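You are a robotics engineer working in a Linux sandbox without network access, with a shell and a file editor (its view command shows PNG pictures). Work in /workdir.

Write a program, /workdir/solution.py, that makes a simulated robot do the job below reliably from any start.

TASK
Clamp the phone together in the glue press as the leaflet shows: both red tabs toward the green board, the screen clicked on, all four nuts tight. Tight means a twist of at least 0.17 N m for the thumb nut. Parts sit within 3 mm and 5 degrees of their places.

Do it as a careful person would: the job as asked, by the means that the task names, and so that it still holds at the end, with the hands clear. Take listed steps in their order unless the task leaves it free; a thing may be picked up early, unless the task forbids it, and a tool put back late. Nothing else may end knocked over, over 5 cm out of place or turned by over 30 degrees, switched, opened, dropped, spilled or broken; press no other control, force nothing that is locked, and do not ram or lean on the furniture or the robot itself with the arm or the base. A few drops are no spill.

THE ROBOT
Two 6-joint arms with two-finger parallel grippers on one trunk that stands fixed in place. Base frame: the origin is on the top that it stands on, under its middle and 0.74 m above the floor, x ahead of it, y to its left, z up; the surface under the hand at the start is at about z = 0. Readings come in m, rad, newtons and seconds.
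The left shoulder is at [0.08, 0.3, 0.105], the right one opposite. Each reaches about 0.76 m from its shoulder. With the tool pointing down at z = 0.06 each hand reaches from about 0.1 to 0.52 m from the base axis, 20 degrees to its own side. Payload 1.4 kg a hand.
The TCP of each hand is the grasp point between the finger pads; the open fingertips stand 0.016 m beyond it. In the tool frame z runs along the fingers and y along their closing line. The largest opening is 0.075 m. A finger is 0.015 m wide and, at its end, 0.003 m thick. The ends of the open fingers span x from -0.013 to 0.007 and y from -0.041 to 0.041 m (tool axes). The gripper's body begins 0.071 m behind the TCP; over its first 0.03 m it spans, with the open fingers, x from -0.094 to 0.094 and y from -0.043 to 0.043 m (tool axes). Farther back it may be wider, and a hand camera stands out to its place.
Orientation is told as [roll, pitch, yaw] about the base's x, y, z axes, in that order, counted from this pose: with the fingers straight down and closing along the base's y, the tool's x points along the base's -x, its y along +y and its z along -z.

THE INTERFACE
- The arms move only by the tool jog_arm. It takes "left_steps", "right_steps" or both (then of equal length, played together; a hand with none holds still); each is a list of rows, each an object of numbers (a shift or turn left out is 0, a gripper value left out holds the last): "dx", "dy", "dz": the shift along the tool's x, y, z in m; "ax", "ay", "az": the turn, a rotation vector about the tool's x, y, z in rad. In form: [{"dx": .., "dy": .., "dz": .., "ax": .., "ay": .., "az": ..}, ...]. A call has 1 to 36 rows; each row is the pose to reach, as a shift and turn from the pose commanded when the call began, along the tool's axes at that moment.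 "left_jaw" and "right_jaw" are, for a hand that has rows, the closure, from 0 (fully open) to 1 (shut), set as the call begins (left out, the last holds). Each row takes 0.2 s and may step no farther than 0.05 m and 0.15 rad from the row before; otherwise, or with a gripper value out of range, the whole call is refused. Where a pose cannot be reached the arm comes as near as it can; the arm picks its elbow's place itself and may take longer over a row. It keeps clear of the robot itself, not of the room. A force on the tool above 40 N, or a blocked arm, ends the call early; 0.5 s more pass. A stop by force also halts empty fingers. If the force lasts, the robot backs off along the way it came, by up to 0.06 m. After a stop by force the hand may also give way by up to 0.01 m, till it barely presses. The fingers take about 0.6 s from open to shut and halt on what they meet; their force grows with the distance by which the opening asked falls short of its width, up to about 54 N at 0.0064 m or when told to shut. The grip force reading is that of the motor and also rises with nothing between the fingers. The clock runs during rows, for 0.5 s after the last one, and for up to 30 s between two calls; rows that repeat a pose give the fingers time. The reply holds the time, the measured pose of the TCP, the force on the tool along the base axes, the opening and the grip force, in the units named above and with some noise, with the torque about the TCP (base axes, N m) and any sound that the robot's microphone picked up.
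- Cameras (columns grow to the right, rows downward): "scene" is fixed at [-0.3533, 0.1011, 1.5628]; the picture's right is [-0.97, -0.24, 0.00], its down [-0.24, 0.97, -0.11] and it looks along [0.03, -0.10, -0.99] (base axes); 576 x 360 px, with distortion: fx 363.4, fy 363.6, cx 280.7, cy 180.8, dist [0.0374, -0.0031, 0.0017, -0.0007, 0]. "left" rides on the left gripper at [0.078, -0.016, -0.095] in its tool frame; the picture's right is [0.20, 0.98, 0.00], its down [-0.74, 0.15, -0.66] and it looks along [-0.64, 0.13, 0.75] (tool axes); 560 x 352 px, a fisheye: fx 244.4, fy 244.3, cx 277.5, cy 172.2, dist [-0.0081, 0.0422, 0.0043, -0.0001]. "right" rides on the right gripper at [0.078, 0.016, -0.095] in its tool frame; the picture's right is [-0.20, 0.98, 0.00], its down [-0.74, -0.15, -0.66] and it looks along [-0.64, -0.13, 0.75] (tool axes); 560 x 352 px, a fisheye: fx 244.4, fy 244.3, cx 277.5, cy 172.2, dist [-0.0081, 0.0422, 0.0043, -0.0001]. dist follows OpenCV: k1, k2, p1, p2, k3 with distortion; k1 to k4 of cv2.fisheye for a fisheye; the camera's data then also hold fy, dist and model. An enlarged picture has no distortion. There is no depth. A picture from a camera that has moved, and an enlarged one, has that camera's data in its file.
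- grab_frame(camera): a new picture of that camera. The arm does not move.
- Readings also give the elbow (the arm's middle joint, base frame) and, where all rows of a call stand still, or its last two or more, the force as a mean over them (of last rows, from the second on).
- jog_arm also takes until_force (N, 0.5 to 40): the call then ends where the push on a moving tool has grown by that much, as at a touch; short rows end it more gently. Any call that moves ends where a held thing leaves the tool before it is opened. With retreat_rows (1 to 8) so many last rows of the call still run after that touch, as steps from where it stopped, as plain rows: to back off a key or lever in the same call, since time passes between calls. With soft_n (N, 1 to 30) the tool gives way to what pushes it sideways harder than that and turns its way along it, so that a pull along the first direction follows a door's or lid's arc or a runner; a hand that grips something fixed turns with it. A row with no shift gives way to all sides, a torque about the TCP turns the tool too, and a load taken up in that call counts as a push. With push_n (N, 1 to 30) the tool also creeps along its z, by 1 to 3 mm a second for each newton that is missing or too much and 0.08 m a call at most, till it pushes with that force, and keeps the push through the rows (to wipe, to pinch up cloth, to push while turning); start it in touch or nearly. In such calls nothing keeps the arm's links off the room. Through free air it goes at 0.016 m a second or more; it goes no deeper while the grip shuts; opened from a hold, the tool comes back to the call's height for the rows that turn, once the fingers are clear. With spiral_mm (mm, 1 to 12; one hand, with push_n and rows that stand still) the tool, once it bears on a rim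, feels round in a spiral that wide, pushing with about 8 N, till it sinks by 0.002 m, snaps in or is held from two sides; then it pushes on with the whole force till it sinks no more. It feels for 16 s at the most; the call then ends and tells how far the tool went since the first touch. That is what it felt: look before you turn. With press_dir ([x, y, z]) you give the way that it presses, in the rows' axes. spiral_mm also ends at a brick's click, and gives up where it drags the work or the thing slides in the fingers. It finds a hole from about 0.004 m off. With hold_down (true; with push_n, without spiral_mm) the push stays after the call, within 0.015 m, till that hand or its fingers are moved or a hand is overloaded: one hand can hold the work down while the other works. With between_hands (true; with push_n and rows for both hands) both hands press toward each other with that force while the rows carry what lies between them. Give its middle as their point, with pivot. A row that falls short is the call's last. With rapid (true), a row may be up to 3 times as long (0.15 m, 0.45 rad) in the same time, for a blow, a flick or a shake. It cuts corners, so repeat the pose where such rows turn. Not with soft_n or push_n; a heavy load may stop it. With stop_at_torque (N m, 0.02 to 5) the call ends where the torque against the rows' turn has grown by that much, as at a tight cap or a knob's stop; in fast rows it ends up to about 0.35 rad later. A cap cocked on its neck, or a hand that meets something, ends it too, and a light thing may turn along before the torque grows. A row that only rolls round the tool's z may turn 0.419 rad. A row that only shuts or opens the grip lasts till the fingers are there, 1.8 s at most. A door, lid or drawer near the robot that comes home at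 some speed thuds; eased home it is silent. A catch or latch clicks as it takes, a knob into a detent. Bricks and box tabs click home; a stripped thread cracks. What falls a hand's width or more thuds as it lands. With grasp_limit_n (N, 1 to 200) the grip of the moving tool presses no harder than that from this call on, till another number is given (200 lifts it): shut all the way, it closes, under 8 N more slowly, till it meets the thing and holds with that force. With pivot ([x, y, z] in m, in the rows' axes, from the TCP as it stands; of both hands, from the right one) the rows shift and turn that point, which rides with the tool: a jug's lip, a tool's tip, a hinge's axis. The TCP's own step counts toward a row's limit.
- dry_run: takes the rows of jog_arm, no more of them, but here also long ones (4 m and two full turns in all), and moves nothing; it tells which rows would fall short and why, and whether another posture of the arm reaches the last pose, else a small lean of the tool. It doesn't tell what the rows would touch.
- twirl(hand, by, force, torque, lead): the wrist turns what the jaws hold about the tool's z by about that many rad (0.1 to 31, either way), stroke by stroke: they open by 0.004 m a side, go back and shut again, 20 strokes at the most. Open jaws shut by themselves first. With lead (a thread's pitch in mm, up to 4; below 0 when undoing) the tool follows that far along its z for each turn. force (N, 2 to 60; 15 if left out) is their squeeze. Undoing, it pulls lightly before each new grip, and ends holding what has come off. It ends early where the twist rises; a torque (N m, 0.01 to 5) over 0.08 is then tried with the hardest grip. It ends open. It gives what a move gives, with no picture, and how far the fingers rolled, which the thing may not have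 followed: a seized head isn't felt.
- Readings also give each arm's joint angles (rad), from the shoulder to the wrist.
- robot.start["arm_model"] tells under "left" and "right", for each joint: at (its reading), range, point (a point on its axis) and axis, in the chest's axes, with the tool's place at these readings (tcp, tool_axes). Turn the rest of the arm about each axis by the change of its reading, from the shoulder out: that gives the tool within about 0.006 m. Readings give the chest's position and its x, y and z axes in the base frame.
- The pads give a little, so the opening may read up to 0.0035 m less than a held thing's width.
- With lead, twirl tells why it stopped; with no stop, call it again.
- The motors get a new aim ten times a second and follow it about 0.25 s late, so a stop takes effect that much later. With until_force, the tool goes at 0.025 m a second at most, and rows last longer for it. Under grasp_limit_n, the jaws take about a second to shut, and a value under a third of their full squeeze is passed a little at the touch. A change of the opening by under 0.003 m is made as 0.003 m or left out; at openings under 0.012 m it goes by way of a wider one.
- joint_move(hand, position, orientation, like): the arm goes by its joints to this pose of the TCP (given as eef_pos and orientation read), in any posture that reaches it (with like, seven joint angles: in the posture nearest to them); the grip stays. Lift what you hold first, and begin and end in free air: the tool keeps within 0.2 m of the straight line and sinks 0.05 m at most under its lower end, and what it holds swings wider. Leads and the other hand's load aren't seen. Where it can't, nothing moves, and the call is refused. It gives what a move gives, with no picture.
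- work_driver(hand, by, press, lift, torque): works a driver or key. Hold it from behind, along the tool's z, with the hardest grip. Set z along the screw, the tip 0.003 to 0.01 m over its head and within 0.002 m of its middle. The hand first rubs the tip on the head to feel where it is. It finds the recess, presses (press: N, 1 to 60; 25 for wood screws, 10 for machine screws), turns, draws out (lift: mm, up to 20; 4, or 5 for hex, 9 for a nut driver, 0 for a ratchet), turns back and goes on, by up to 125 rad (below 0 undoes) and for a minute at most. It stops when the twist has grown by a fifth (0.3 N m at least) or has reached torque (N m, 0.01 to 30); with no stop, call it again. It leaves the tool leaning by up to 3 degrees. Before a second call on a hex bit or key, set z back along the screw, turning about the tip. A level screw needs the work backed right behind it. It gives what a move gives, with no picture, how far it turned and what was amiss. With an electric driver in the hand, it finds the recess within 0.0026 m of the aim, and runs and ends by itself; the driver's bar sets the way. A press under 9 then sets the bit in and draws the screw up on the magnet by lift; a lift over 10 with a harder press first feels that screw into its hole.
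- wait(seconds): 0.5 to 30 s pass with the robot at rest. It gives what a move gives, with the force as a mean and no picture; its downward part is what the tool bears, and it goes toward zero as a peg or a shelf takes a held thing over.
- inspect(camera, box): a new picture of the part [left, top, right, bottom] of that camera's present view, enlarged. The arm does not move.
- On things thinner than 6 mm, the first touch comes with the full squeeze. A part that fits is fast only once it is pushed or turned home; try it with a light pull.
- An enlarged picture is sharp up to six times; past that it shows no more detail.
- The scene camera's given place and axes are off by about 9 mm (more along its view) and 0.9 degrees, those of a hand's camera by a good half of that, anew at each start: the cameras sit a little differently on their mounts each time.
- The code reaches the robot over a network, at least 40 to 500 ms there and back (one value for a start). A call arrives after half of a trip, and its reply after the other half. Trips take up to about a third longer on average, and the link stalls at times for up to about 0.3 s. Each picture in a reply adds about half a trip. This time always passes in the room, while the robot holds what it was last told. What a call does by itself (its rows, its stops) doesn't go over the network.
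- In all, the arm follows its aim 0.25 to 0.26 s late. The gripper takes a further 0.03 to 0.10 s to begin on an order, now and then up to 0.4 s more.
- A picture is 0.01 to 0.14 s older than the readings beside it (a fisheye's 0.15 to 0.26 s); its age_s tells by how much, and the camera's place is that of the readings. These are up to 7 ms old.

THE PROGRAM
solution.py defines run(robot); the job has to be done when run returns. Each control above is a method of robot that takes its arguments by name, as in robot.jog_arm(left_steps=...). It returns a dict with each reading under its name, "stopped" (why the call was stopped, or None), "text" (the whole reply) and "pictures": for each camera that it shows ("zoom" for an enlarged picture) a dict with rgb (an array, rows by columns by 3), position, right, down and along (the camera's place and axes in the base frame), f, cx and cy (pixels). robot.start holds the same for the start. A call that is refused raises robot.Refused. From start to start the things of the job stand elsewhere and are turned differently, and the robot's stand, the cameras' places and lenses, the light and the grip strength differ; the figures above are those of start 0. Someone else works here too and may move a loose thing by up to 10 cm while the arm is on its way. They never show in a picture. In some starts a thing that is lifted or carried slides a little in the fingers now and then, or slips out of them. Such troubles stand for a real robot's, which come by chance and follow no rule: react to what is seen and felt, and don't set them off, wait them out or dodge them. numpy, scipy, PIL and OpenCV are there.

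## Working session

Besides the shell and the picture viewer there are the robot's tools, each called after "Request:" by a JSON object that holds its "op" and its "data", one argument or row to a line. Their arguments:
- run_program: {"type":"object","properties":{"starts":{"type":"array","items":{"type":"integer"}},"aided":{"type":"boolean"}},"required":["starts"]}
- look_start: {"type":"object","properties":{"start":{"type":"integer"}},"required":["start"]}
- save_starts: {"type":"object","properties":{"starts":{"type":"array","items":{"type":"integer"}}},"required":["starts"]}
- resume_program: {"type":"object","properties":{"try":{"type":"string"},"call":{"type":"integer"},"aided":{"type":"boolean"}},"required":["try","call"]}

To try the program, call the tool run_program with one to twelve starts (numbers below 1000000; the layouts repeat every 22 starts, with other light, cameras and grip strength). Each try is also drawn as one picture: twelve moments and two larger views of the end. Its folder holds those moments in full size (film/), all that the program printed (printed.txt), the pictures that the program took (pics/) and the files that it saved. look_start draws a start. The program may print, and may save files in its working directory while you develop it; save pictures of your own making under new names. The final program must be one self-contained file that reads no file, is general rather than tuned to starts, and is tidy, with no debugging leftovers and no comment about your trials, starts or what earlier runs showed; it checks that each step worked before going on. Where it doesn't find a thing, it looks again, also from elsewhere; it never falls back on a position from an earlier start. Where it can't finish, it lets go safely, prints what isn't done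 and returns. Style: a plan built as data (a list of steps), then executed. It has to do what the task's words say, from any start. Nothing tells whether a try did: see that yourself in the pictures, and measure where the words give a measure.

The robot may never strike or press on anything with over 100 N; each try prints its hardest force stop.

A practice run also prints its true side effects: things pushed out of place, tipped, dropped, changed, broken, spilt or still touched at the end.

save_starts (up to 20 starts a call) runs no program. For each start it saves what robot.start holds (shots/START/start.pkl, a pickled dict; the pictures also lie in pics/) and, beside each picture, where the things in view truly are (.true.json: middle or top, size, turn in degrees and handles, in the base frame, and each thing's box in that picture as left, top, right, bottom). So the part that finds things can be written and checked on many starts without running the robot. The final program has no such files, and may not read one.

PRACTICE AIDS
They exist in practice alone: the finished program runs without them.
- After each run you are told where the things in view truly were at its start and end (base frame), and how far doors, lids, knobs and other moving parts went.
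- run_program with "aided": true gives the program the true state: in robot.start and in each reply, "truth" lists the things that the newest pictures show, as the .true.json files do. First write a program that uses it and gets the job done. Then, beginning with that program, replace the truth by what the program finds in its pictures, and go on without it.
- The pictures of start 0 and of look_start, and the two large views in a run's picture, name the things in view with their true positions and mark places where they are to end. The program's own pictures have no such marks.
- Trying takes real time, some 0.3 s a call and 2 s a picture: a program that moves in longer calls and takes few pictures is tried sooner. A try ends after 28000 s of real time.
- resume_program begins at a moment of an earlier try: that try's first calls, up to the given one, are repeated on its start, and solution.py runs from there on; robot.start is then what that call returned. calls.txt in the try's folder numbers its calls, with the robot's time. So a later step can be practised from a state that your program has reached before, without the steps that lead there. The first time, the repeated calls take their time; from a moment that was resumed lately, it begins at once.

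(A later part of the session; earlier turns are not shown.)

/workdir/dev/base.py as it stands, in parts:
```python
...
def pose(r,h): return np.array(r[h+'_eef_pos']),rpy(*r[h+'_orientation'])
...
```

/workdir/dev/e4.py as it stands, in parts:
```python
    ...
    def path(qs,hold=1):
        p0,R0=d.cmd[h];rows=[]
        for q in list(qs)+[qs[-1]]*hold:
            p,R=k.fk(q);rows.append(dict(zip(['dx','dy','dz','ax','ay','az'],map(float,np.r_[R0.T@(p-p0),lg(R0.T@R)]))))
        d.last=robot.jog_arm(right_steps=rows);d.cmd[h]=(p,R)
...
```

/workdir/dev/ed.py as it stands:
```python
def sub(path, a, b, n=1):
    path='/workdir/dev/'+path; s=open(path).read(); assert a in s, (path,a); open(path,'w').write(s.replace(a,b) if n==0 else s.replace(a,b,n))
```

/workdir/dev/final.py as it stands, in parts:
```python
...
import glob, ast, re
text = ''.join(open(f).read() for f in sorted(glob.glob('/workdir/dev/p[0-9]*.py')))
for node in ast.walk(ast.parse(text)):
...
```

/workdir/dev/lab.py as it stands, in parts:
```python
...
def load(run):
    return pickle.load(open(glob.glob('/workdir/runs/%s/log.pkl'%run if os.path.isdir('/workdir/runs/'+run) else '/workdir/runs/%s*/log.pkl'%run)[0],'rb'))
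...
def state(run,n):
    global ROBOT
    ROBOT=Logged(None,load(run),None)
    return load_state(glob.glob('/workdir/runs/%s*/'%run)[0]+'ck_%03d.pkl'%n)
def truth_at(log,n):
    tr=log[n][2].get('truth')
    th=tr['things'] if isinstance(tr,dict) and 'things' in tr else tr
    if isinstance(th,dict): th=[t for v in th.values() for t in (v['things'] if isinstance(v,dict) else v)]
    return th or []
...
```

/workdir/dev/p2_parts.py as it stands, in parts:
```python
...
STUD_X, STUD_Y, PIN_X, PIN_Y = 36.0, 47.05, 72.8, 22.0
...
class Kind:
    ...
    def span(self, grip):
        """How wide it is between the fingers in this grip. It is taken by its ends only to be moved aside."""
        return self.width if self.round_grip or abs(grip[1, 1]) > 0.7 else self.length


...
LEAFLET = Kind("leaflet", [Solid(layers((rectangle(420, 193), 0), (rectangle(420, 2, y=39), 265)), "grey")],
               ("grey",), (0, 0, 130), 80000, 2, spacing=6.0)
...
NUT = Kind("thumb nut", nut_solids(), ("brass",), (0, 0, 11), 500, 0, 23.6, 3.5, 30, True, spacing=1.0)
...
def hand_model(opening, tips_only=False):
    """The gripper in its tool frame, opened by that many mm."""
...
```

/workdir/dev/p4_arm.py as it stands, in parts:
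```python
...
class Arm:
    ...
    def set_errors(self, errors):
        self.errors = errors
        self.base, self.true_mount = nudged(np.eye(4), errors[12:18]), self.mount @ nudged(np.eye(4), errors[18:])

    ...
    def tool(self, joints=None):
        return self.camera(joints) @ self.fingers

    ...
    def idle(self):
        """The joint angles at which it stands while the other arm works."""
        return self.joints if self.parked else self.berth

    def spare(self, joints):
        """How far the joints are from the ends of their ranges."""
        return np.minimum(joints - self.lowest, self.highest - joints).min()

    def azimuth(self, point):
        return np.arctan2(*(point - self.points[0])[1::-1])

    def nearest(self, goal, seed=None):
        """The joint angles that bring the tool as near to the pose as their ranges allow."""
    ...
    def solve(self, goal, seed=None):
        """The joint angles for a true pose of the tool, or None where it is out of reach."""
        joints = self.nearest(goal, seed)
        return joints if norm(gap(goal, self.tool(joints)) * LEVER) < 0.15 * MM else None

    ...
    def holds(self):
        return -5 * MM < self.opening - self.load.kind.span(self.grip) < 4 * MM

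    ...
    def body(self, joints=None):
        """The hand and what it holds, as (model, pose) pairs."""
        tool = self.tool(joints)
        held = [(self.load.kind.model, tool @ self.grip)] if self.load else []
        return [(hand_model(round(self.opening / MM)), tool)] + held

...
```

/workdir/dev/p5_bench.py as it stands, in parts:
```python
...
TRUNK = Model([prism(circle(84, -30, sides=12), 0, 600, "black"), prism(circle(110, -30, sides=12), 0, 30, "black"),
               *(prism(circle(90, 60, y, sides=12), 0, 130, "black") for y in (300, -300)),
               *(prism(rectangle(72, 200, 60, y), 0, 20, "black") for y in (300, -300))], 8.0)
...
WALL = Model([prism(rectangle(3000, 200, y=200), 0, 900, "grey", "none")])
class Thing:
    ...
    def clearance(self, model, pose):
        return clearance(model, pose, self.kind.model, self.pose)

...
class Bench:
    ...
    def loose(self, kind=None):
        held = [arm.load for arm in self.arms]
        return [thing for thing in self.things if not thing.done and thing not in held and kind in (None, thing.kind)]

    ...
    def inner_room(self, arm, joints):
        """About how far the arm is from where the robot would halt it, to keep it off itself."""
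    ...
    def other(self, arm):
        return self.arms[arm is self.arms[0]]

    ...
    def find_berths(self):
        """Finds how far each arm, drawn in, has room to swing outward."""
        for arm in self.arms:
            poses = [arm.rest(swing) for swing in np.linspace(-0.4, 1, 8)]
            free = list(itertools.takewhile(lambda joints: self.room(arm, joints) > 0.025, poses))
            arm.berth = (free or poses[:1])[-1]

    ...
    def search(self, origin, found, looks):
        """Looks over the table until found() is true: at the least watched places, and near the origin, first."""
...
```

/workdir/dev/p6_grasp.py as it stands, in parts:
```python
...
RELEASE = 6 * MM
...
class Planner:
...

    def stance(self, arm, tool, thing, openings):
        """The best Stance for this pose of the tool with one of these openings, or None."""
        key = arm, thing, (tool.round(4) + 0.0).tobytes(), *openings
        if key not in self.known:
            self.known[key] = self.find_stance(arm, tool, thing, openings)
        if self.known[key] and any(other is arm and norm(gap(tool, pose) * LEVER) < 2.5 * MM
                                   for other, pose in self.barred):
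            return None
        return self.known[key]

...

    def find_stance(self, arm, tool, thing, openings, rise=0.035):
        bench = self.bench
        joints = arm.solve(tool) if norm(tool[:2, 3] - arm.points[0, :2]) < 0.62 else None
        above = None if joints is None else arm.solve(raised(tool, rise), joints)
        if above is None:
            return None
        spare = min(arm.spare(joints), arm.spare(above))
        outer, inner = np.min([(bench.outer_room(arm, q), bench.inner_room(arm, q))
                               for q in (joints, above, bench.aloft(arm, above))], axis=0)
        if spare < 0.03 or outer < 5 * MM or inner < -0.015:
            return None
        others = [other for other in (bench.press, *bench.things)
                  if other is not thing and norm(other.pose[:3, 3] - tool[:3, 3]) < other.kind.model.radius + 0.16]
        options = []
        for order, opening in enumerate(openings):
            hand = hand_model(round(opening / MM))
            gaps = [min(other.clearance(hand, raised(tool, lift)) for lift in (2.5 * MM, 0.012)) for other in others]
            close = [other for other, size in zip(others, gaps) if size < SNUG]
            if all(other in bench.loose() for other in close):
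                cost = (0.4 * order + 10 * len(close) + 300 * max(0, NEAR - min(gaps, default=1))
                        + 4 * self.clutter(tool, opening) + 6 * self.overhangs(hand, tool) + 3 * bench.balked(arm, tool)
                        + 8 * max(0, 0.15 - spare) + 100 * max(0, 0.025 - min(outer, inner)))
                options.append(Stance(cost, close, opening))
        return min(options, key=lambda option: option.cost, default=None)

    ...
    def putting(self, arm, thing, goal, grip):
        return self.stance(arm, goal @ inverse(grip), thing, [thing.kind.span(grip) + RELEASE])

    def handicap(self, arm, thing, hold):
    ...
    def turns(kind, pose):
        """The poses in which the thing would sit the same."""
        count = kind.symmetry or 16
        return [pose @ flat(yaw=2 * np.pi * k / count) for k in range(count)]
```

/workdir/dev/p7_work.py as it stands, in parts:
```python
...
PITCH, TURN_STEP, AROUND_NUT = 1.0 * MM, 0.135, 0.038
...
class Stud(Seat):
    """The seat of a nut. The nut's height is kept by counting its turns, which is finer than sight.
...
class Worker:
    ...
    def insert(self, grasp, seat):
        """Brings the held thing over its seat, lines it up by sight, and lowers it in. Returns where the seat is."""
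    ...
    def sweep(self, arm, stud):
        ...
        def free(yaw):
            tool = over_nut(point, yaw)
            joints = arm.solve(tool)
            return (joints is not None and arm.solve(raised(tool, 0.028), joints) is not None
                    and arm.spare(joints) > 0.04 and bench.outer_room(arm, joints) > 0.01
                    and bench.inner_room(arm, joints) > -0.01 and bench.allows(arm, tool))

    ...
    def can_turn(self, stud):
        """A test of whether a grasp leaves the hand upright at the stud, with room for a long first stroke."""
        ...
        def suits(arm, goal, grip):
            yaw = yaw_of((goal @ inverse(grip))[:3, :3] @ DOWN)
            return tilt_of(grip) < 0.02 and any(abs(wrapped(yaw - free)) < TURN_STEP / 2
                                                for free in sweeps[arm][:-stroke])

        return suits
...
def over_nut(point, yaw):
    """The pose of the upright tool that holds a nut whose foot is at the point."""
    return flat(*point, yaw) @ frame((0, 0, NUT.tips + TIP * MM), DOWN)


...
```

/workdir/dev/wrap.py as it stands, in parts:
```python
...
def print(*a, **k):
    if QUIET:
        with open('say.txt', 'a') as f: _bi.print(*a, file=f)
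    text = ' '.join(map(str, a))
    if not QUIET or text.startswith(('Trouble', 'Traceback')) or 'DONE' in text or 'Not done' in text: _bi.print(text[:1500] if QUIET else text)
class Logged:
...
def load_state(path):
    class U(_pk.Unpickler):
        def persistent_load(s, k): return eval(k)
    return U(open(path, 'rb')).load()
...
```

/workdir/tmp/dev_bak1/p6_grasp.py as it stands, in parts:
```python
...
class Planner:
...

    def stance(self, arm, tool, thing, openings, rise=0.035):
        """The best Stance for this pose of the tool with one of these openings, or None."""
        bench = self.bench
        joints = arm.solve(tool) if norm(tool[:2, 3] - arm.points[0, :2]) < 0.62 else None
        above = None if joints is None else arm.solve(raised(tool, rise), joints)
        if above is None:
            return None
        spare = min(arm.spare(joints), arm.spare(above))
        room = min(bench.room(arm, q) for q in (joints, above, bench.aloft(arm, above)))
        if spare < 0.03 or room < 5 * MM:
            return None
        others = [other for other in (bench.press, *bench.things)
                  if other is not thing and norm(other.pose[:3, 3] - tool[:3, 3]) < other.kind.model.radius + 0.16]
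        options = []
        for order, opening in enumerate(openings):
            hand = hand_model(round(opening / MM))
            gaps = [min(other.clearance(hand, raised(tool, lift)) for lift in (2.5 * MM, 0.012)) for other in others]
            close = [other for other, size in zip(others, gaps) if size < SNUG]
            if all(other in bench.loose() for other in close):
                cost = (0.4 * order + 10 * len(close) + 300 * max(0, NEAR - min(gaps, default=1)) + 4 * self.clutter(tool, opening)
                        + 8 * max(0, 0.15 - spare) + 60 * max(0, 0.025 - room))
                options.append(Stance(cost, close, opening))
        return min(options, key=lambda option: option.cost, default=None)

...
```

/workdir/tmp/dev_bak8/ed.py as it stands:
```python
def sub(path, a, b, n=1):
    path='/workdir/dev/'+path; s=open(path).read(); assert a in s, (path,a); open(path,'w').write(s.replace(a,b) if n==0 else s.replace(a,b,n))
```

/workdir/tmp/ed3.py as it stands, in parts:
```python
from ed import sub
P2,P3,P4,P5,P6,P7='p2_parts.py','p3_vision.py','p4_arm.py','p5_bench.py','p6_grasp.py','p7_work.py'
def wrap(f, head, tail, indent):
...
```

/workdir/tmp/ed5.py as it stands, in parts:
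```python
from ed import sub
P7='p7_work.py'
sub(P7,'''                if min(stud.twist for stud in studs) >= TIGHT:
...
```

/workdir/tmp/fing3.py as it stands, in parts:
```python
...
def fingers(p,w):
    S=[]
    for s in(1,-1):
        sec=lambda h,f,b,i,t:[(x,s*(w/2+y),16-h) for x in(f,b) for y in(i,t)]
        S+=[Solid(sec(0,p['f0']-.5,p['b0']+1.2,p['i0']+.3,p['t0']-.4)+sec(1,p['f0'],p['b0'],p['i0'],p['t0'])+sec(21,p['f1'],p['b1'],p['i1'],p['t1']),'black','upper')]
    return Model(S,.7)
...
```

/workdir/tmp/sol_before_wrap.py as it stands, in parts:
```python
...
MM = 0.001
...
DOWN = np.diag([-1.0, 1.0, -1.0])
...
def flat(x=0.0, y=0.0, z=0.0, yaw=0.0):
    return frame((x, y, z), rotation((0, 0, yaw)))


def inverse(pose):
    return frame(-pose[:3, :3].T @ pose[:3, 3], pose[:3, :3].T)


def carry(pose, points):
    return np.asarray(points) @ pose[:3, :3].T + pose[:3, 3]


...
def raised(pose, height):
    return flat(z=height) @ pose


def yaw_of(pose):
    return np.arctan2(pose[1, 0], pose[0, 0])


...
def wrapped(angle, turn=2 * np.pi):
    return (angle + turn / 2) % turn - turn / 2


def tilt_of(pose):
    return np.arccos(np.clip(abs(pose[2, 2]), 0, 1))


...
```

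```bash
cd /workdir; cat > tmp/t91.py <<'EOF'
import sys; sys.path.insert(0,'/workdir/dev'); from lab import *; import lab
w,plan=state('031_start40',476); b=w.bench; stud=plan[0][2]
point=carry(b.press.pose@stud.pose,(0,0,-5*MM)); print(point, b.leaflet.pose[:3,3], yaw_of(b.leaflet.pose))
for arm in b.arms:
    print(arm.hand,'az',arm.azimuth(point),'parked',arm.parked,'berth',arm.berth, arm.opening)
    for d in np.arange(2.2,-2.2,-TURN_STEP):
        yaw=arm.azimuth(point)+d; tool=over_nut(point,yaw); q=arm.solve(tool)
        if q is None: print('  %.2f none'%d); continue
        up=arm.solve(raised(tool,0.028),q)
        r=[clearance(*part,m,p) for part in arm.body(q) for m,p in ((TRUNK,np.eye(4)),(hand_model(75),b.other(arm).tool(b.other(arm).idle())),(LEAFLET.model,b.leaflet.pose),(WALL,b.leaflet.pose))]
        print('  %.2f up %s spare %.2f outer %s inner %.0f'%(d,up is not None,arm.spare(q),(np.array(r)/MM).round(),b.inner_room(arm,q)/MM), q.round(2), 'stance',bool(w.planner.putting(arm,b.loose(NUT)[0],tool@holds(NUT)[0][2],holds(NUT)[0][2])))
log=load('031_start40'); print([t for t in truth_at(log,0) if 'leaf' in t['name'] or 'press' in t['name']][:4])
EOF
timeout 300 python tmp/t91.py; grep -h "sweep" runs/025_start*/say.txt | awk '{print $NF}' | paste - - | sort -n | uniq -c | sort -k2,2n | head -40
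```

```text
[ 0.3217 -0.0558  0.0532] [ 0.6091 -0.0979  0.0035] -1.5721441113259105
left az -0.9364696073388706 parked True berth [-1.      0.1     1.85    1.45    1.5708  0.    ] 0.075
  2.20 none
  2.07 up True spare 0.05 outer [80. 80. 80. 80.] inner 127 [0.86 0.57 1.28 1.27 1.57 1.97] stance True
  1.93 up True spare 0.19 outer [80. 80. 80. 80.] inner 127 [0.86 0.6  1.24 1.29 1.57 1.83] stance True
  1.80 up True spare 0.19 outer [80. 80. 80. 80.] inner 127 [0.86 0.62 1.2  1.3  1.57 1.69] stance True
  1.66 up True spare 0.18 outer [80. 80. 80. 80.] inner 127 [0.85 0.65 1.15 1.32 1.57 1.55] stance False
  1.53 up True spare 0.16 outer [80. 80. 80. 80.] inner 127 [0.85 0.68 1.1  1.34 1.57 1.42] stance False
  1.39 up True spare 0.14 outer [80. 80. 80. 80.] inner 127 [0.86 0.71 1.06 1.36 1.57 1.29] stance False
  1.26 up False spare 0.12 outer [80. 80. 80. 80.] inner 127 [0.86 0.74 1.   1.38 1.57 1.15] stance False
  1.12 up False spare 0.10 outer [80. 80. 80. 80.] inner 127 [0.87 0.76 0.95 1.4  1.57 1.03] stance False
  0.99 up False spare 0.07 outer [80. 80. 80. 80.] inner 127 [0.87 0.79 0.9  1.42 1.57 0.9 ] stance False
  0.85 up False spare 0.05 outer [80. 80. 80. 80.] inner 127 [0.88 0.82 0.85 1.44 1.57 0.77] stance False
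  0.72 up False spare 0.03 outer [80. 80. 80. 80.] inner 127 [0.89 0.85 0.81 1.46 1.57 0.64] stance False
  0.58 up False spare 0.01 outer [80. 80. 80. 80.] inner 113 [0.9  0.87 0.76 1.48 1.57 0.52] stance False
  0.45 up False spare 0.00 outer [80. 80. 80. 80.] inner 102 [0.91 0.89 0.73 1.5  1.57 0.4 ] stance False
  0.31 none
  0.18 none
  0.04 none
  -0.09 none
  -0.23 none
  -0.36 none
  -0.50 none
  -0.63 up False spare 0.00 outer [80. 80. 80. 80.] inner 118 [ 1.01  0.87  0.76  1.49  1.56 -0.59] stance False
  -0.77 up False spare 0.02 outer [80. 80. 80. 80.] inner 127 [ 1.02  0.85  0.8   1.47  1.56 -0.72] stance False
  -0.90 up False spare 0.04 outer [80. 80. 80. 80.] inner 127 [ 1.03  0.82  0.85  1.45  1.56 -0.84] stance False
  -1.04 up False spare 0.07 outer [80. 80. 80. 80.] inner 127 [ 1.04  0.79  0.9   1.43  1.56 -0.97] stance False
  -1.17 up False spare 0.09 outer [80. 80. 80. 80.] inner 127 [ 1.04  0.76  0.95  1.41  1.56 -1.1 ] stance False
  -1.31 up False spare 0.11 outer [80. 80. 80. 80.] inner 127 [ 1.05  0.74  1.    1.39  1.56 -1.23] stance False
  -1.44 up True spare 0.13 outer [80. 80. 80. 80.] inner 127 [ 1.05  0.71  1.05  1.37  1.56 -1.36] stance False
  -1.58 up True spare 0.15 outer [80. 80. 80. 80.] inner 127 [ 1.05  0.68  1.1   1.35  1.56 -1.49] stance False
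  -1.71 up True spare 0.16 outer [80. 80. 80. 80.] inner 127 [ 1.05  0.65  1.15  1.33  1.57 -1.63] stance False
  -1.85 up True spare 0.18 outer [80. 80. 80. 80.] inner 127 [ 1.05  0.62  1.19  1.31  1.57 -1.76] stance True
  -1.98 up True spare 0.12 outer [80. 80. 80. 80.] inner 127 [ 1.05  0.6   1.24  1.3   1.57 -1.9 ] stance True
  -2.12 none
right az 0.7506918674412975 parked False berth [-1.      0.1     1.85    1.45    1.5708  0.    ] 0.0378
  2.20 none
  2.07 up True spare 0.04 outer [80. 80. 80. 80.] inner 127 [ 0.84  0.34  1.64  1.27  1.58 -1.98] stance True
  1.93 up True spare 0.18 outer [80. 80. 80. 80.] inner 127 [ 0.85  0.36  1.61  1.28  1.58 -1.84] stance True
  1.80 up True spare 0.20 outer [80. 80. 80. 80.] inner 127 [ 0.85  0.38  1.58  1.29  1.58 -1.7 ] stance True
  1.66 up True spare 0.19 outer [80. 80. 80. 80.] inner 127 [ 0.85  0.41  1.55  1.3   1.58 -1.57] stance True
  1.53 up True spare 0.18 outer [80. 80. 80. 80.] inner 127 [ 0.85  0.43  1.51  1.31  1.58 -1.44] stance True
  1.39 up True spare 0.17 outer [80. 80. 80. 80.] inner 127 [ 0.84  0.45  1.48  1.32  1.58 -1.3 ] stance True
  1.26 up True spare 0.16 outer [80. 80. 80. 80.] inner 127 [ 0.84  0.47  1.45  1.33  1.58 -1.17] stance False
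  1.12 up True spare 0.15 outer [80. 80. 80. 80.] inner 127 [ 0.83  0.5   1.42  1.34  1.58 -1.05] stance False
  0.99 up True spare 0.14 outer [80. 80. 80. 80.] inner 127 [ 0.82  0.52  1.39  1.35  1.57 -0.92] stance False
  0.85 up True spare 0.13 outer [80. 80. 80. 80.] inner 127 [ 0.81  0.53  1.36  1.36  1.57 -0.8 ] stance False
  0.72 up True spare 0.13 outer [80. 80. 80. 80.] inner 127 [ 0.8   0.55  1.33  1.37  1.57 -0.67] stance False
  0.58 up True spare 0.12 outer [80. 80. 80. 80.] inner 126 [ 0.79  0.56  1.31  1.38  1.57 -0.55] stance False
  0.45 up True spare 0.11 outer [80. 80. 80. 80.] inner 116 [ 0.77  0.57  1.3   1.38  1.57 -0.43] stance False
  0.31 up True spare 0.11 outer [80. 80. 80. 80.] inner 108 [ 0.76  0.58  1.28  1.39  1.57 -0.31] stance False
  0.18 up False spare 0.11 outer [80. 80. 80. 80.] inner 102 [ 0.75  0.59  1.28  1.39  1.57 -0.18] stance False
  0.04 up False spare 0.11 outer [80. 80. 80. 80.] inner 100 [ 0.73  0.59  1.27  1.39  1.57 -0.06] stance False
  -0.09 up False spare 0.11 outer [80. 80. 80. 80.] inner 100 [0.72 0.59 1.27 1.39 1.57 0.06] stance False
  -0.23 up True spare 0.11 outer [80. 80. 80. 80.] inner 103 [0.7  0.58 1.28 1.39 1.57 0.18] stance False
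  -0.36 up True spare 0.11 outer [80. 80. 80. 80.] inner 108 [0.69 0.58 1.29 1.38 1.57 0.3 ] stance False
  -0.50 up True spare 0.12 outer [80. 80. 80. 80.] inner 116 [0.68 0.57 1.31 1.37 1.57 0.42] stance False
  -0.63 up True spare 0.13 outer [80. 80. 80. 80.] inner 126 [0.66 0.55 1.33 1.37 1.57 0.54] stance False
  -0.77 up True spare 0.14 outer [80. 80. 80. 80.] inner 127 [0.65 0.54 1.35 1.36 1.57 0.67] stance False
  -0.90 up True spare 0.15 outer [80. 80. 80. 80.] inner 127 [0.64 0.52 1.38 1.35 1.57 0.79] stance False
  -1.04 up True spare 0.16 outer [80. 80. 80. 80.] inner 127 [0.63 0.5  1.41 1.34 1.57 0.92] stance False
  -1.17 up True spare 0.17 outer [80. 80. 80. 80.] inner 127 [0.63 0.48 1.44 1.33 1.58 1.04] stance True
  -1.31 up True spare 0.18 outer [80. 80. 80. 80.] inner 127 [0.62 0.46 1.47 1.32 1.58 1.17] stance True
  -1.44 up True spare 0.19 outer [80. 80. 80. 80.] inner 127 [0.61 0.44 1.51 1.31 1.58 1.3 ] stance True
  -1.58 up True spare 0.20 outer [80. 80. 80. 80.] inner 127 [0.61 0.41 1.54 1.3  1.58 1.44] stance True
  -1.71 up True spare 0.21 outer [80. 80. 80. 80.] inner 127 [0.61 0.39 1.57 1.29 1.58 1.57] stance True
  -1.85 up True spare 0.22 outer [80. 80. 80. 80.] inner 127 [0.61 0.37 1.6  1.28 1.58 1.71] stance True
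  -1.98 up True spare 0.17 outer [80. 80. 80. 80.] inner 127 [0.62 0.35 1.64 1.27 1.58 1.85] stance True
  -2.12 up True spare 0.03 outer [80. 80. 80. 80.] inner 127 [0.62 0.33 1.66 1.26 1.58 1.99] stance True
[{'name': 'press pad', 'centre': [0.236, -0.362, 0.016], 'size': [0.122, 0.057, 0.008], 'yaw': -64.0, 'tilt': 0, 'foot_top_z': [0.012, 0.02]}, {'name': 'pressure plate', 'centre': [0.319, -0.321, 0.025], 'size': [0.123, 0.058, 0.026], 'yaw': -64.0, 'tilt': 0, 'foot_top_z': [0.012, 0.038]}]
      1 2	31
      1 6	31
      1 6	32
      1 8	31
      1 11	32
      1 12	31
      1 30	8
      2 31	10
      2 31	32
      2 31	7
      3 31	5
      9 31	31
     13 31	0
      1 32	31
      1 32	5
      2 32	1
      4 32	0
      1 33	0
```

```bash
cd /workdir; cat > tmp/t92.py <<'EOF'
import sys; sys.path.insert(0,'/workdir/dev'); from lab import *; import lab
# collect calibrated benches, one a start
seen={}
for d in sorted(glob.glob('/workdir/runs/0[23]*_start*'),reverse=True):
    s=int(d.split('start')[1]); cks=sorted(glob.glob(d+'/ck_0*.pkl'))
    if s in seen or not cks: continue
    lab.ROBOT=Logged.__new__(Logged)
    try:
        log=load(d.split('/')[-1]); lab.ROBOT=Logged(None,log[:1],None); w,plan=lab.load_state(sorted(glob.glob(d+'/ck_*.pkl'))[-1])
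    except Exception as e: print(d,e); continue
    seen[s]=[(a.errors.copy(),a.fingers.copy(),a.mount.copy()) for a in w.bench.arms],w.bench.press.pose.copy()
    out=[]
    for a in w.bench.arms:
        q=a.nearest(over_nut(np.array([0.312,0.05*a.side,0.053]),a.azimuth(np.array([0.312,0.05*a.side,0]))))
        out.append('%s wrist %.3f sum %.3f'%(a.hand,q[3],q[1:4].sum()-np.pi))
    print(s,*out,w.bench.press.pose[:2,3],flush=True)
pickle.dump(seen,open('/workdir/tmp/errs.pkl','wb'))
EOF
timeout 550 python tmp/t92.py
```

```text
40 left wrist 1.221 sum -0.020 right wrist 1.382 sum 0.111 [ 0.2753 -0.0927]
73 left wrist 1.245 sum 0.014 right wrist 1.294 sum 0.038 [0.3409 0.1738]
51 left wrist 1.247 sum 0.016 right wrist 1.282 sum 0.028 [0.3408 0.1731]
41 left wrist 1.185 sum -0.041 right wrist 1.294 sum 0.029 [0.2666 0.2094]
38 left wrist 1.229 sum -0.010 right wrist 1.249 sum 0.009 [0.2653 0.0087]
37 left wrist 1.338 sum 0.068 right wrist 1.181 sum -0.058 [0.2698 0.1143]
36 left wrist 1.271 sum 0.020 right wrist 1.256 sum 0.011 [0.271  0.0106]
32 left wrist 1.325 sum 0.064 right wrist 1.180 sum -0.054 [0.2681 0.0135]
31 left wrist 1.318 sum 0.066 right wrist 1.187 sum -0.042 [0.2657 0.0153]
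29 left wrist 1.239 sum 0.011 right wrist 1.289 sum 0.033 [0.3407 0.1732]
28 left wrist 1.163 sum -0.070 right wrist 1.300 sum 0.046 [0.2654 0.0552]
27 left wrist 1.231 sum -0.006 right wrist 1.339 sum 0.081 [ 0.2732 -0.0429]
25 left wrist 1.262 sum 0.015 right wrist 1.197 sum -0.043 [0.2665 0.111 ]
44 left wrist 1.221 sum -0.029 right wrist 1.240 sum 0.001 [ 0.2674 -0.0881]
35 left wrist 1.290 sum 0.056 right wrist 1.234 sum 0.000 [0.2788 0.0596]
34 left wrist 1.261 sum 0.021 right wrist 1.198 sum -0.051 [ 0.2626 -0.0941]
33 left wrist 1.162 sum -0.096 right wrist 1.252 sum 0.014 [0.261 0.016]
30 left wrist 1.257 sum 0.020 right wrist 1.234 sum -0.008 [ 0.2725 -0.0444]
26 left wrist 1.234 sum -0.001 right wrist 1.243 sum -0.004 [0.2702 0.1134]
24 left wrist 1.247 sum 0.005 right wrist 1.190 sum -0.054 [ 0.2634 -0.0456]
23 left wrist 1.230 sum -0.011 right wrist 1.267 sum 0.031 [ 0.2719 -0.089 ]
18 left wrist 1.229 sum -0.019 right wrist 1.337 sum 0.107 [ 0.2858 -0.0802]
17 left wrist 1.235 sum 0.006 right wrist 1.171 sum -0.073 [0.2596 0.0088]
```

```bash
cd /workdir; cat > tmp/t93.py <<'EOF'
import sys; sys.path.insert(0,'/workdir/dev'); from lab import *; import lab
w,plan=state('031_start40',476); b=w.bench; b.balks=[]
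b.allows=lambda arm,tool:True
nut=b.loose(NUT)[0]; b.things=[nut]
base=[a.errors.copy() for a in b.arms]; cur=(-0.02,0.111)
for pp in [(0.272,-0.09,-90),(0.272,-0.04,-90),(0.272,0.01,-90),(0.272,0.06,-90),(0.272,0.11,-90),(0.272,0.21,-90),(0.342,0.173,-135)]:
    b.press.pose=flat(pp[0],pp[1],0,np.radians(pp[2])); b.leaflet.pose=b.press.pose@flat(y=0.335); b.find_berths()
    for a in b.arms: a.parked=False
    row=[]
    for err in (-0.1,0,0.06,0.09,0.12,0.15,0.18):
        for a,e,c in zip(b.arms,base,cur):
            e=e.copy(); e[1:4]-=(err-c)*np.array([.3,.3,.4]); a.set_errors(e)
        w.planner.known={}; res=[]
        for x,y in ((1,1),(-1,-1),(1,-1),(-1,1)):
            stud=Stud(x*STUD_X,y*STUD_Y); lab.say=lambda *a:None
            suits=w.can_turn(stud); goals=w.planner.turns(NUT,b.press.pose@stud.pose); grip=holds(NUT)[0][2]
            n=sum(bool(suits(a,g,grip) and w.planner.putting(a,nut,g,grip)) for a in b.arms for g in goals)
            res.append((n,max(map(len,stud.sweeps.values()))))
        row.append('%5.2f: %d/%2d'%(err,*min(res)))
    print(pp,' | '.join(row),flush=True)
EOF
timeout 550 python tmp/t93.py
```

```text
(0.272, -0.09, -90) -0.10: 5/30 |  0.00: 3/30 |  0.06: 2/30 |  0.09: 2/30 |  0.12: 0/14 |  0.15: 0/12 |  0.18: 0/10
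(0.272, -0.04, -90) -0.10: 5/31 |  0.00: 4/31 |  0.06: 3/31 |  0.09: 3/31 |  0.12: 2/14 |  0.15: 2/12 |  0.18: 2/11
(0.272, 0.01, -90) -0.10: 6/31 |  0.00: 2/12 |  0.06: 2/10 |  0.09: 2/ 9 |  0.12: 1/ 9 |  0.15: 1/ 8 |  0.18: 1/ 7
(0.272, 0.06, -90) -0.10: 6/31 |  0.00: 6/31 |  0.06: 5/31 |  0.09: 4/31 |  0.12: 4/31 |  0.15: 3/31 |  0.18: 3/31
(0.272, 0.11, -90) -0.10: 6/31 |  0.00: 6/31 |  0.06: 6/31 |  0.09: 6/31 |  0.12: 6/31 |  0.15: 6/31 |  0.18: 6/31
(0.272, 0.21, -90) -0.10: 5/31 |  0.00: 5/31 |  0.06: 5/31 |  0.09: 5/31 |  0.12: 5/31 |  0.15: 4/28 |  0.18: 1/12
(0.342, 0.173, -135) -0.10: 5/31 |  0.00: 5/31 |  0.06: 5/31 |  0.09: 5/31 |  0.12: 5/31 |  0.15: 4/31 |  0.18: 4/31
```

```bash
cd /workdir; cat > tmp/ed6.py <<'EOF'
from ed import sub
P6,P7='p6_grasp.py','p7_work.py'
sub(P6,'''    def stance(self, arm, tool, thing, openings):
        """The best Stance for this pose of the tool with one of these openings, or None."""
        key = arm, thing, (tool.round(4) + 0.0).tobytes(), *openings
        if key not in self.known:
            self.known[key] = self.find_stance(arm, tool, thing, openings)
''','''    def stance(self, arm, tool, thing, openings, rise=0.035):
        """The best Stance, from that far above, for this pose of the tool with one of these openings; or None."""
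        key = arm, thing, (tool.round(4) + 0.0).tobytes(), rise, *openings
        if key not in self.known:
            self.known[key] = self.find_stance(arm, tool, thing, openings, rise)
''')
sub(P6,'def find_stance(self, arm, tool, thing, openings, rise=0.035):','def find_stance(self, arm, tool, thing, openings, rise):')
sub(P6,'''        return self.stance(arm, goal @ inverse(grip), thing, [thing.kind.span(grip) + RELEASE])
''','''        """The Stance at the goal. Over a stud the wrist is near its limit, so there it may lean on its way down."""
        rise = 0 if thing.kind is NUT and goal[2, 3] > 0.05 else 0.035
        return self.stance(arm, goal @ inverse(grip), thing, [thing.kind.span(grip) + RELEASE], rise)
''')
sub(P7,'arm.solve(raised(tool, 0.028), joints)','arm.solve(raised(tool, 0.015), joints)')
sub(P7,'''            yaw = yaw_of((goal @ inverse(grip))[:3, :3] @ DOWN)
            return tilt_of(grip) < 0.02 and any(abs(wrapped(yaw - free)) < TURN_STEP / 2
                                                for free in sweeps[arm][:-stroke])
''','''            if abs(grip[2, 2]) < 0.9998:
                return False
            yaw = yaw_of((goal @ inverse(grip))[:3, :3] @ DOWN)
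            return any(abs(wrapped(yaw - free)) < TURN_STEP / 2 for free in sweeps[arm][:-stroke])
''')
EOF
PYTHONPATH=dev python tmp/ed6.py; timeout 500 python tmp/t93.py; grep -h " pull " runs/02[0-5]_start*/say.txt | awk '{print $5}' | sort -n | uniq -c | head -20
```

```text
(0.272, -0.09, -90) -0.10: 6/30 |  0.00: 6/30 |  0.06: 6/30 |  0.09: 6/30 |  0.12: 6/30 |  0.15: 6/30 |  0.18: 6/30
(0.272, -0.04, -90) -0.10: 6/31 |  0.00: 6/31 |  0.06: 6/31 |  0.09: 6/31 |  0.12: 6/31 |  0.15: 6/31 |  0.18: 6/31
(0.272, 0.01, -90) -0.10: 6/31 |  0.00: 6/31 |  0.06: 5/31 |  0.09: 5/31 |  0.12: 4/13 |  0.15: 3/12 |  0.18: 3/11
(0.272, 0.06, -90) -0.10: 6/31 |  0.00: 6/31 |  0.06: 6/31 |  0.09: 6/31 |  0.12: 6/31 |  0.15: 6/31 |  0.18: 6/31
(0.272, 0.11, -90) -0.10: 6/31 |  0.00: 6/31 |  0.06: 6/31 |  0.09: 6/31 |  0.12: 6/31 |  0.15: 6/31 |  0.18: 6/31
(0.272, 0.21, -90) -0.10: 5/31 |  0.00: 5/31 |  0.06: 5/31 |  0.09: 5/31 |  0.12: 5/31 |  0.15: 4/28 |  0.18: 1/12
(0.342, 0.173, -135) -0.10: 5/31 |  0.00: 5/31 |  0.06: 5/31 |  0.09: 5/31 |  0.12: 5/31 |  0.15: 5/31 |  0.18: 5/31
      1 1.82
      1 1.83
      3 1.84
      2 1.85
      1 1.86
      5 1.87
      1 1.88
     10 1.89
     18 1.9
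      1 1.91
      1 1.94
      1 1.95
      1 1.96
      1 1.97
      1 1.98
      1 2.02
      2 2.04
      2 2.06
      2 2.07
      2 2.08
```

```bash
cd /workdir; cat tmp/t73.py; grep -h "seat pad" runs/02[3-5]_start*/say.txt runs/031*/say.txt | cut -c1-120; sed -n 125,160p runs/031_start40/say.txt | cut -c1-170
```

```text
import sys; sys.path.insert(0,'/workdir/dev'); from lab import *; import lab
for run in sys.argv[1:]:
    log=load(run); prev={}; 
    steps=[(int(l[2:].split()[0]),l.split('=====')[1].split('cpu')[0].strip()) for l in open('runs/%s/say.txt'%run) if '=====' in l]
    n0=next(n for n,s in steps if 'clamp bar 1' in s); out=[]
    for n in range(n0,len(log)):
        r=log[n][2]
        if isinstance(r,str): continue
        for t in truth_at(log,n):
            if t['name'] in('pressure plate','press pad'):
                v=(round(t['centre'][0]*1e3),round(t['centre'][1]*1e3),round(t['yaw']))
                if prev.get(t['name'])!=v: out.append('   #%d [%s] %s %s'%(n,[s for k,s in steps if k<n or k==n0][-1][:18],t['name'][-5:],v))
                prev[t['name']]=v
    print(run,*out[:16],sep='\n')
[#296 t=658 r=1252]   seat pad 0.99 234 [-1.06  0.98  0.13 -0.63 -0.65 -0.29]
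[#233 t=495 r=952]   seat pad 0.98 229 [-0.51  0.17 -0.04 -0.49 -0.6  -0.62]
[#219 t=533 r=974]   seat pad 0.99 236 [ 0.44  0.32 -0.22 -0.28 -0.44 -0.25]
[#208 t=509 r=973]   seat pad 0.98 190 [-0.89 -2.37  0.18  0.36 -0.18  0.09]
[#196 t=446 r=943]   seat pad 1.0 238 [ 0.12 -0.13  0.17  0.14 -0.51 -0.27]
[#241 t=589 r=1073]   seat pad 1.0 237 [-0.16 -0.65 -0.01  0.03 -0.22 -0.33]
[#202 t=486 r=985]   seat pad 1.0 201 [-0.34 -1.55  0.16  0.17 -0.19 -0.19]
[#214 t=520 r=969]   seat pad 0.99 239 [ 0.27  0.59 -0.32 -0.61 -0.54 -0.47]
[#195 t=431 r=880]   seat pad 1.0 201 [ 0.02  1.12  0.16 -0.1  -0.28  0.35]
[#232 t=546 r=1027]   seat pad 0.98 219 [-0.54 -0.08 -0.36 -0.58 -0.56 -0.28]
[#201 t=432 r=886]   seat pad 1.0 243 [-1.04  0.69 -0.09 -0.03 -0.22  0.18]
[#224 t=555 r=1032]   seat pad 0.99 201 [-0.65 -0.32  0.45  0.1   0.13  0.47]
[#215 t=525 r=1190]   seat pad 0.98 235 [-0.08 -0.41 -0.03  0.05 -0.3  -0.39]
[#201 t=534 r=1240]   seat pad 1.0 201 [-0.21 -0.36  0.25  0.14 -0.23 -0.42]
[#184 t=425 r=1041]   seat pad 1.0 203 [-0.11 -0.65  0.11 -0.02 -0.31 -0.43]
[#205 t=475 r=1229]   seat pad 0.98 223 [-0.23 -0.35 -0.3  -0.4  -0.5  -0.25]
[#200 t=459 r=1195]   seat pad 0.99 196 [-1.38  1.95  0.38 -0.27 -0.18  0.17]
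[#238 t=536 r=1332]   seat pad 1.0 201 [-0.79  1.54  0.19 -0.22 -0.26  0.57]
[#393 t=805 r=1690]   seat pad 1.0 224 [-0.61  0.51 -0.13 -0.24 -0.6  -0.7 ]
[#226 t=504 r=1192]   seat pad 0.99 219 [ 1.01 -0.03 -0.21 -0.53 -0.63 -0.42]
[#215 t=543 r=1314]   seat pad 1.0 232 [-0.67 -0.17 -0.21  0.09 -0.28 -0.51]
[#202 t=458 r=1129]   seat pad 1.0 203 [-0.09 -1.74  0.34 -0.   -0.17 -0.17]
[#235 t=611 r=1364]   seat pad 1.0 238 [ 0.07  1.1   0.11  0.01 -0.16 -0.34]
[#215 t=533 r=1293]   seat pad 1.0 201 [-0.9  -1.69  0.06  0.05 -0.32 -0.54]
[#235 t=584 r=1241]   seat pad 0.99 225 [ 0.08 -0.31 -0.36  0.65 -0.29  0.31]
[#240 t=583 r=1269]   seat pad 1.0 197 [-0.2  -0.99  0.02  0.07 -0.29 -0.18]
[#189 t=433 r=944]   seat pad 0.97 198 [-0.43 -1.69  0.56  0.37 -0.19 -0.28]
[#199 t=469 r=1047]   seat pad 1.0 201 [-1.33 -0.86  0.27  0.22 -0.09  0.2 ]
[#254 t=651 r=1216]   seat pad 1.0 242 [ 0.98  0.29 -0.04 -0.16 -0.39 -0.14]
[#233 t=546 r=1106]   seat pad 0.96 225 [ 0.72  0.84 -0.23 -0.47 -0.41 -0.41]
[#207 t=522 r=1088]   seat pad 1.0 242 [ 0.46  0.42 -0.06 -0.17 -0.46 -0.52]
[#249 t=630 r=1332]   seat pad 1.0 202 [-1.29 -1.77  0.51  0.3  -0.28 -0.15]
[#279 t=686 r=1417]   seat pad 0.99 201 [-0.33 -1.94  0.43  0.23 -0.23 -0.31]
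[#185 t=440 r=1001]   seat pad 0.97 226 [ 0.03  0.52 -0.17 -0.33 -0.43 -0.32]
[#245 t=647 r=1286]   seat pad 1.0 200 [-0.89  0.99  0.49 -0.38 -0.29 -0.05]
[#262 t=670 r=1318]   seat pad 1.0 200 [-1.57 -0.33  0.72  0.18 -0.26  0.4 ]
[#202 t=513 r=1081]   seat pad 1.0 202 [-0.91 -0.39 -0.03  0.03 -0.08  0.17]
[#189 t=441 r=673]   seat pad 1.0 195 [-1.   -1.94  0.26  0.34 -0.22 -0.24]
[#215 t=484 r=745]   seat pad 1.0 202 [-0.12 -0.7   0.21  0.07 -0.28 -0.45]
[#165 t=398 r=608] ===== lay the pad on the screen cpu 112
[#165 t=398 r=609] plan right pad direct cost 1.10 hold [  0.     0.    17.5    0.    -0.   180.01] open 0.0709
[#169 t=408 r=621] things GONE []
[#171 t=411 r=625]   close 1.0 245 [ 0.08 -1.22  0.77  0.14  0.65 -0.14] at [ 250.29 -367.63   12.51    0.32   -0.45  116.84] f 523
[#173 t=415 r=629]   down [-0.46 -0.1   0.77 -0.07 -0.08  0.01] [-0.3, -1.0, 0.8]
[#174 t=417 r=631]   grip 0.0555 10.0 [-0.2   0.   -1.54  0.   -0.2   0.  ]
[#178 t=425 r=646]   press 0.92 459 [ 0.29 -0.73 -0.27  0.08  0.01 -0.03] f 553
[#178 t=425 r=647]   load 0 0.92 185 [-0.46 -0.23  1.29 -0.53 -1.09 -0.53]
[#178 t=425 r=647]   off [ 1.58 -1.8   1.59 -1.2  -0.58 -0.01]
[#179 t=430 r=653]   settled [-0.08  0.42 -0.04 -0.05  0.02 -0.12]
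[#181 t=430 r=656]   press 0.92 454 [-0.29 -0.58 -0.06  0.15  0.05 -0.07] f 554
[#181 t=430 r=657]   load 0 0.91 185 [-0.45 -0.25  1.33 -0.5  -1.09 -0.48]
[#181 t=430 r=657]   off [-0.43 -0.51  0.25  0.13  0.05  0.12]
[#182 t=434 r=662]   lowered 5.5 [-0.9   0.   -1.17 -0.11  0.12 -0.  ] [0.0, -0.1, 0.2]
[#183 t=436 r=664]   lowered 0.5 [-0.48 -1.02 -0.54 -0.22  0.04  0.01] [-0.7, -0.5, 2.3]
[#189 t=441 r=673]   press 0.92 751 [-0.43 -0.55 -0.41  0.09  0.25 -0.03] f 484
[#189 t=441 r=673]   seat pad 1.0 195 [-1.   -1.94  0.26  0.34 -0.22 -0.24]
Trouble: the pad does not sit in its place.
[#189 t=441 r=673] TROUBLE 
[#193 t=446 r=682] things GONE []
[#193 t=446 r=683] plan right pad direct cost 1.09 hold [  0.     0.    17.5    0.    -0.   180.01] open 0.0709
[#195 t=452 r=693] things GONE []
[#197 t=458 r=701]   close 0.99 202 [-0.22  0.48 -0.51 -0.09 -0.02  0.08] at [274.25 -94.72  28.56   0.23   0.38 -89.18] f 526
[#199 t=462 r=705]   down [ 0.72 -0.48  0.72  0.09 -0.22 -0.12] [0.7, -0.4, 1.1]
[#200 t=464 r=708]   grip 0.0555 8.8 [ 0.9   0.   -1.46  0.    0.09  0.  ]
[#204 t=467 r=715]   press 0.91 447 [-0.62  0.28  0.05 -0.01 -0.05  0.17] f 548
[#204 t=467 r=717]   load 0 0.95 185 [-1.48 -0.25  1.36 -0.05 -0.69 -0.53]
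[#204 t=467 r=717]   off [-0.96 -1.41  1.79 -0.73 -0.26 -0.46]
[#205 t=473 r=725]   settled [-0.17 -0.07  0.45  0.05  0.1  -0.01]
[#207 t=473 r=728]   press 0.91 448 [-0.54 -0.09 -0.02  0.09  0.18  0.06] f 551
[#207 t=473 r=729]   load 0 0.95 184 [-1.46 -0.26  1.41 -0.04 -0.67 -0.5 ]
[#207 t=473 r=729]   off [ 0.35 -0.34 -0.48  0.07  0.12 -0.05]
[#208 t=477 r=734]   lowered 5.5 [-0.49  0.07 -1.1  -0.15  0.09 -0.03] [-1.4, 0.5, 0.3]
[#209 t=478 r=736]   lowered 0.5 [ 0.51 -0.32 -0.54 -0.13  0.08 -0.16] [0.0, 0.2, 0.6]
[#215 t=484 r=744]   press 0.91 743 [-0.41  0.1  -0.27  0.15  0.19  0.02] f 477
[#215 t=484 r=745]   seat pad 1.0 202 [-0.12 -0.7   0.21  0.07 -0.28 -0.45]
```

```bash
cd /workdir; cat > tmp/t94.py <<'EOF'
import glob,re,numpy as np
np.set_printoptions(precision=2,suppress=True,linewidth=170)
for name in ('pad','pressure plate'):
    rows=[]
    for f in sorted(glob.glob('/workdir/runs/02[2-5]_start*/say.txt')+glob.glob('/workdir/runs/031*/say.txt')):
        low=None
        for l in open(f):
            m=re.search(r'lowered 0.5 \[(.*?)\]',l)
            if m: low=np.array(m[1].split(),float)
            if '] plan ' in l: hand=l.split('plan ')[1].split()[0]; hold=re.search(r'hold \[(.*?)\]',l)[1].split()
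            m=re.search(r'seat %s .*\[(.*?)\]'%name,l)
            if m and low is not None:
                s=np.array(m[1].split(),float); rows.append(np.r_[low[:3],s[:2],s[:2]-low[:2]]); 
                if name=='pad': print(f.split('/')[3],hand,rows[-1],hold[3:])
                low=None
    r=np.array(rows); print(name,len(r),'mean',r.mean(0),'std',r.std(0),'share>1.4',np.mean(np.hypot(r[:,3],r[:,4])>1.4),'share>1.6',np.mean(np.hypot(r[:,3],r[:,4])>1.6))
EOF
python tmp/t94.py
```

```text
022_start13 right [-0.35 -1.44 -0.79  0.1  -1.78  0.45 -0.34] ['0.', '-9.', '0.']
022_start15 right [0.05 0.59 1.14 0.57 0.72 0.52 0.13] ['0.', '-9.', '0.']
022_start19 left [-1.47  0.44  0.1  -0.65  1.36  0.82  0.92] ['0.', '-0.', '180.01']
022_start3 left [-1.7   0.   -0.5  -0.85  1.6   0.85  1.6 ] ['0.', '-0.', '180.01']
022_start4 left [ 0.74 -0.01  0.35 -0.09 -1.1  -0.83 -1.09] ['14.12', '-0.', '179.46']
022_start7 left [-1.74  0.38 -0.26 -2.04 -1.   -0.3  -1.38] ['0.', '0.', '0.']
022_start9 right [-0.32 -0.23  0.16 -0.23  0.19  0.09  0.42] ['0.', '0.', '0.']
023_start0 right [ 0.23 -0.25  0.07 -1.06  0.98 -1.29  1.23] ['0.', '0.', '0.']
023_start1 right [ 0.1   0.22  0.97 -0.51  0.17 -0.61 -0.05] ['0.', '-0.', '180.01']
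023_start10 right [-0.69  0.95  0.24  0.44  0.32  1.13 -0.63] ['0.', '0.', '0.']
023_start11 right [-0.87 -1.04 -0.75 -0.89 -2.37 -0.02 -1.33] ['0.', '0.', '0.']
023_start12 right [ 0.04  0.19 -0.64  0.12 -0.13  0.08 -0.32] ['0.', '0.', '0.']
023_start14 right [-1.24  0.55  0.02 -0.16 -0.65  1.08 -1.2 ] ['0.', '0.', '0.']
023_start16 right [ 0.5  -1.17 -0.34 -0.34 -1.55 -0.84 -0.38] ['0.', '0.', '0.']
023_start17 right [0.04 0.56 1.1  0.27 0.59 0.23 0.03] ['0.', '0.', '0.']
023_start19 left [-0.77 -0.62 -0.6   0.02  1.12  0.79  1.74] ['0.', '-0.', '180.01']
023_start5 right [-1.11  0.02 -1.23 -0.54 -0.08  0.57 -0.1 ] ['0.', '-0.', '180.01']
023_start6 right [ 0.71  0.36  1.11 -1.04  0.69 -1.75  0.33] ['0.', '-9.', '0.']
023_start7 left [-0.4  -0.08 -0.05 -0.65 -0.32 -0.25 -0.24] ['0.', '0.', '0.']
024_start17 right [ 0.23 -0.13 -0.78 -0.08 -0.41 -0.31 -0.28] ['0.', '0.', '0.']
024_start18 right [-0.28  0.99 -0.67 -0.21 -0.36  0.07 -1.35] ['0.', '-0.', '180.01']
024_start23 right [ 0.21 -0.21  0.2  -0.11 -0.65 -0.32 -0.44] ['0.', '-0.', '180.01']
024_start24 right [ 0.02 -0.52 -0.19 -0.23 -0.35 -0.25  0.17] ['0.', '0.', '0.']
024_start26 left [-1.13  0.62 -0.97 -1.38  1.95 -0.25  1.33] ['14.12', '-0.', '179.46']
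024_start26 left [-0.75  1.09 -0.29 -0.79  1.54 -0.04  0.45] ['0.', '-0.', '180.01']
024_start30 right [-0.88  1.31 -0.76 -0.61  0.51  0.27 -0.8 ] ['0.', '0.', '0.']
024_start33 right [ 0.99  0.75  0.08  1.01 -0.03  0.02 -0.78] ['0.', '0.', '0.']
024_start34 right [-0.85  0.09 -0.93 -0.67 -0.17  0.18 -0.26] ['0.', '9.', '0.']
024_start35 right [-0.42 -0.62 -0.54 -0.09 -1.74  0.33 -1.12] ['0.', '-9.', '0.']
024_start36 right [-0.03  0.26 -1.03  0.07  1.1   0.1   0.84] ['0.', '0.', '0.']
024_start44 right [-0.42 -0.55 -1.14 -0.9  -1.69 -0.48 -1.14] ['0.', '0.', '0.']
025_start25 left [ 0.32  0.15 -0.36  0.08 -0.31 -0.24 -0.46] ['0.', '-0.', '180.01']
025_start27 right [-0.86  0.29 -0.25 -0.2  -0.99  0.66 -1.28] ['0.', '-0.', '180.01']
025_start28 right [-0.32 -0.43 -0.32 -0.43 -1.69 -0.11 -1.26] ['0.', '-9.', '0.']
025_start29 left [-1.05 -0.11 -0.44 -1.33 -0.86 -0.28 -0.75] ['0.', '0.', '0.']
025_start31 right [ 1.29 -0.55 -0.39  0.98  0.29 -0.31  0.84] ['0.', '0.', '0.']
025_start32 right [0.22 0.57 0.46 0.72 0.84 0.5  0.27] ['0.', '0.', '0.']
025_start36 right [ 0.45  0.59  0.6   0.46  0.42  0.01 -0.17] ['0.', '0.', '0.']
025_start37 right [-0.32 -0.64 -0.29 -1.29 -1.77 -0.97 -1.13] ['0.', '-9.', '0.']
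025_start37 right [-0.68 -0.06 -0.12 -0.33 -1.94  0.35 -1.88] ['0.', '-9.', '0.']
025_start38 right [ 0.34 -0.14  0.08  0.03  0.52 -0.31  0.66] ['0.', '0.', '0.']
025_start41 left [-0.58  0.32 -0.69 -0.89  0.99 -0.31  0.67] ['0.', '-0.', '180.01']
025_start51 left [-1.57 -0.45 -0.47 -1.57 -0.33  0.    0.12] ['0.', '0.', '0.']
025_start73 left [-1.17 -1.35 -0.44 -0.91 -0.39  0.26  0.96] ['0.', '0.', '0.']
031_start40 right [-0.48 -1.02 -0.54 -1.   -1.94 -0.52 -0.92] ['0.', '-0.', '180.01']
031_start40 right [ 0.51 -0.32 -0.54 -0.12 -0.7  -0.63 -0.38] ['0.', '-0.', '180.01']
pad 46 mean [-0.34 -0.01 -0.23 -0.38 -0.2  -0.04 -0.19] std [0.71 0.63 0.58 0.65 1.07 0.58 0.87] share>1.4 0.3695652173913043 share>1.6 0.2826086956521739
pressure plate 46 mean [-0.35 -0.07 -0.26 -0.29 -0.06  0.05  0.01] std [0.74 0.57 0.67 0.74 0.84 0.66 0.74] share>1.4 0.2391304347826087 share>1.6 0.13043478260869565
```

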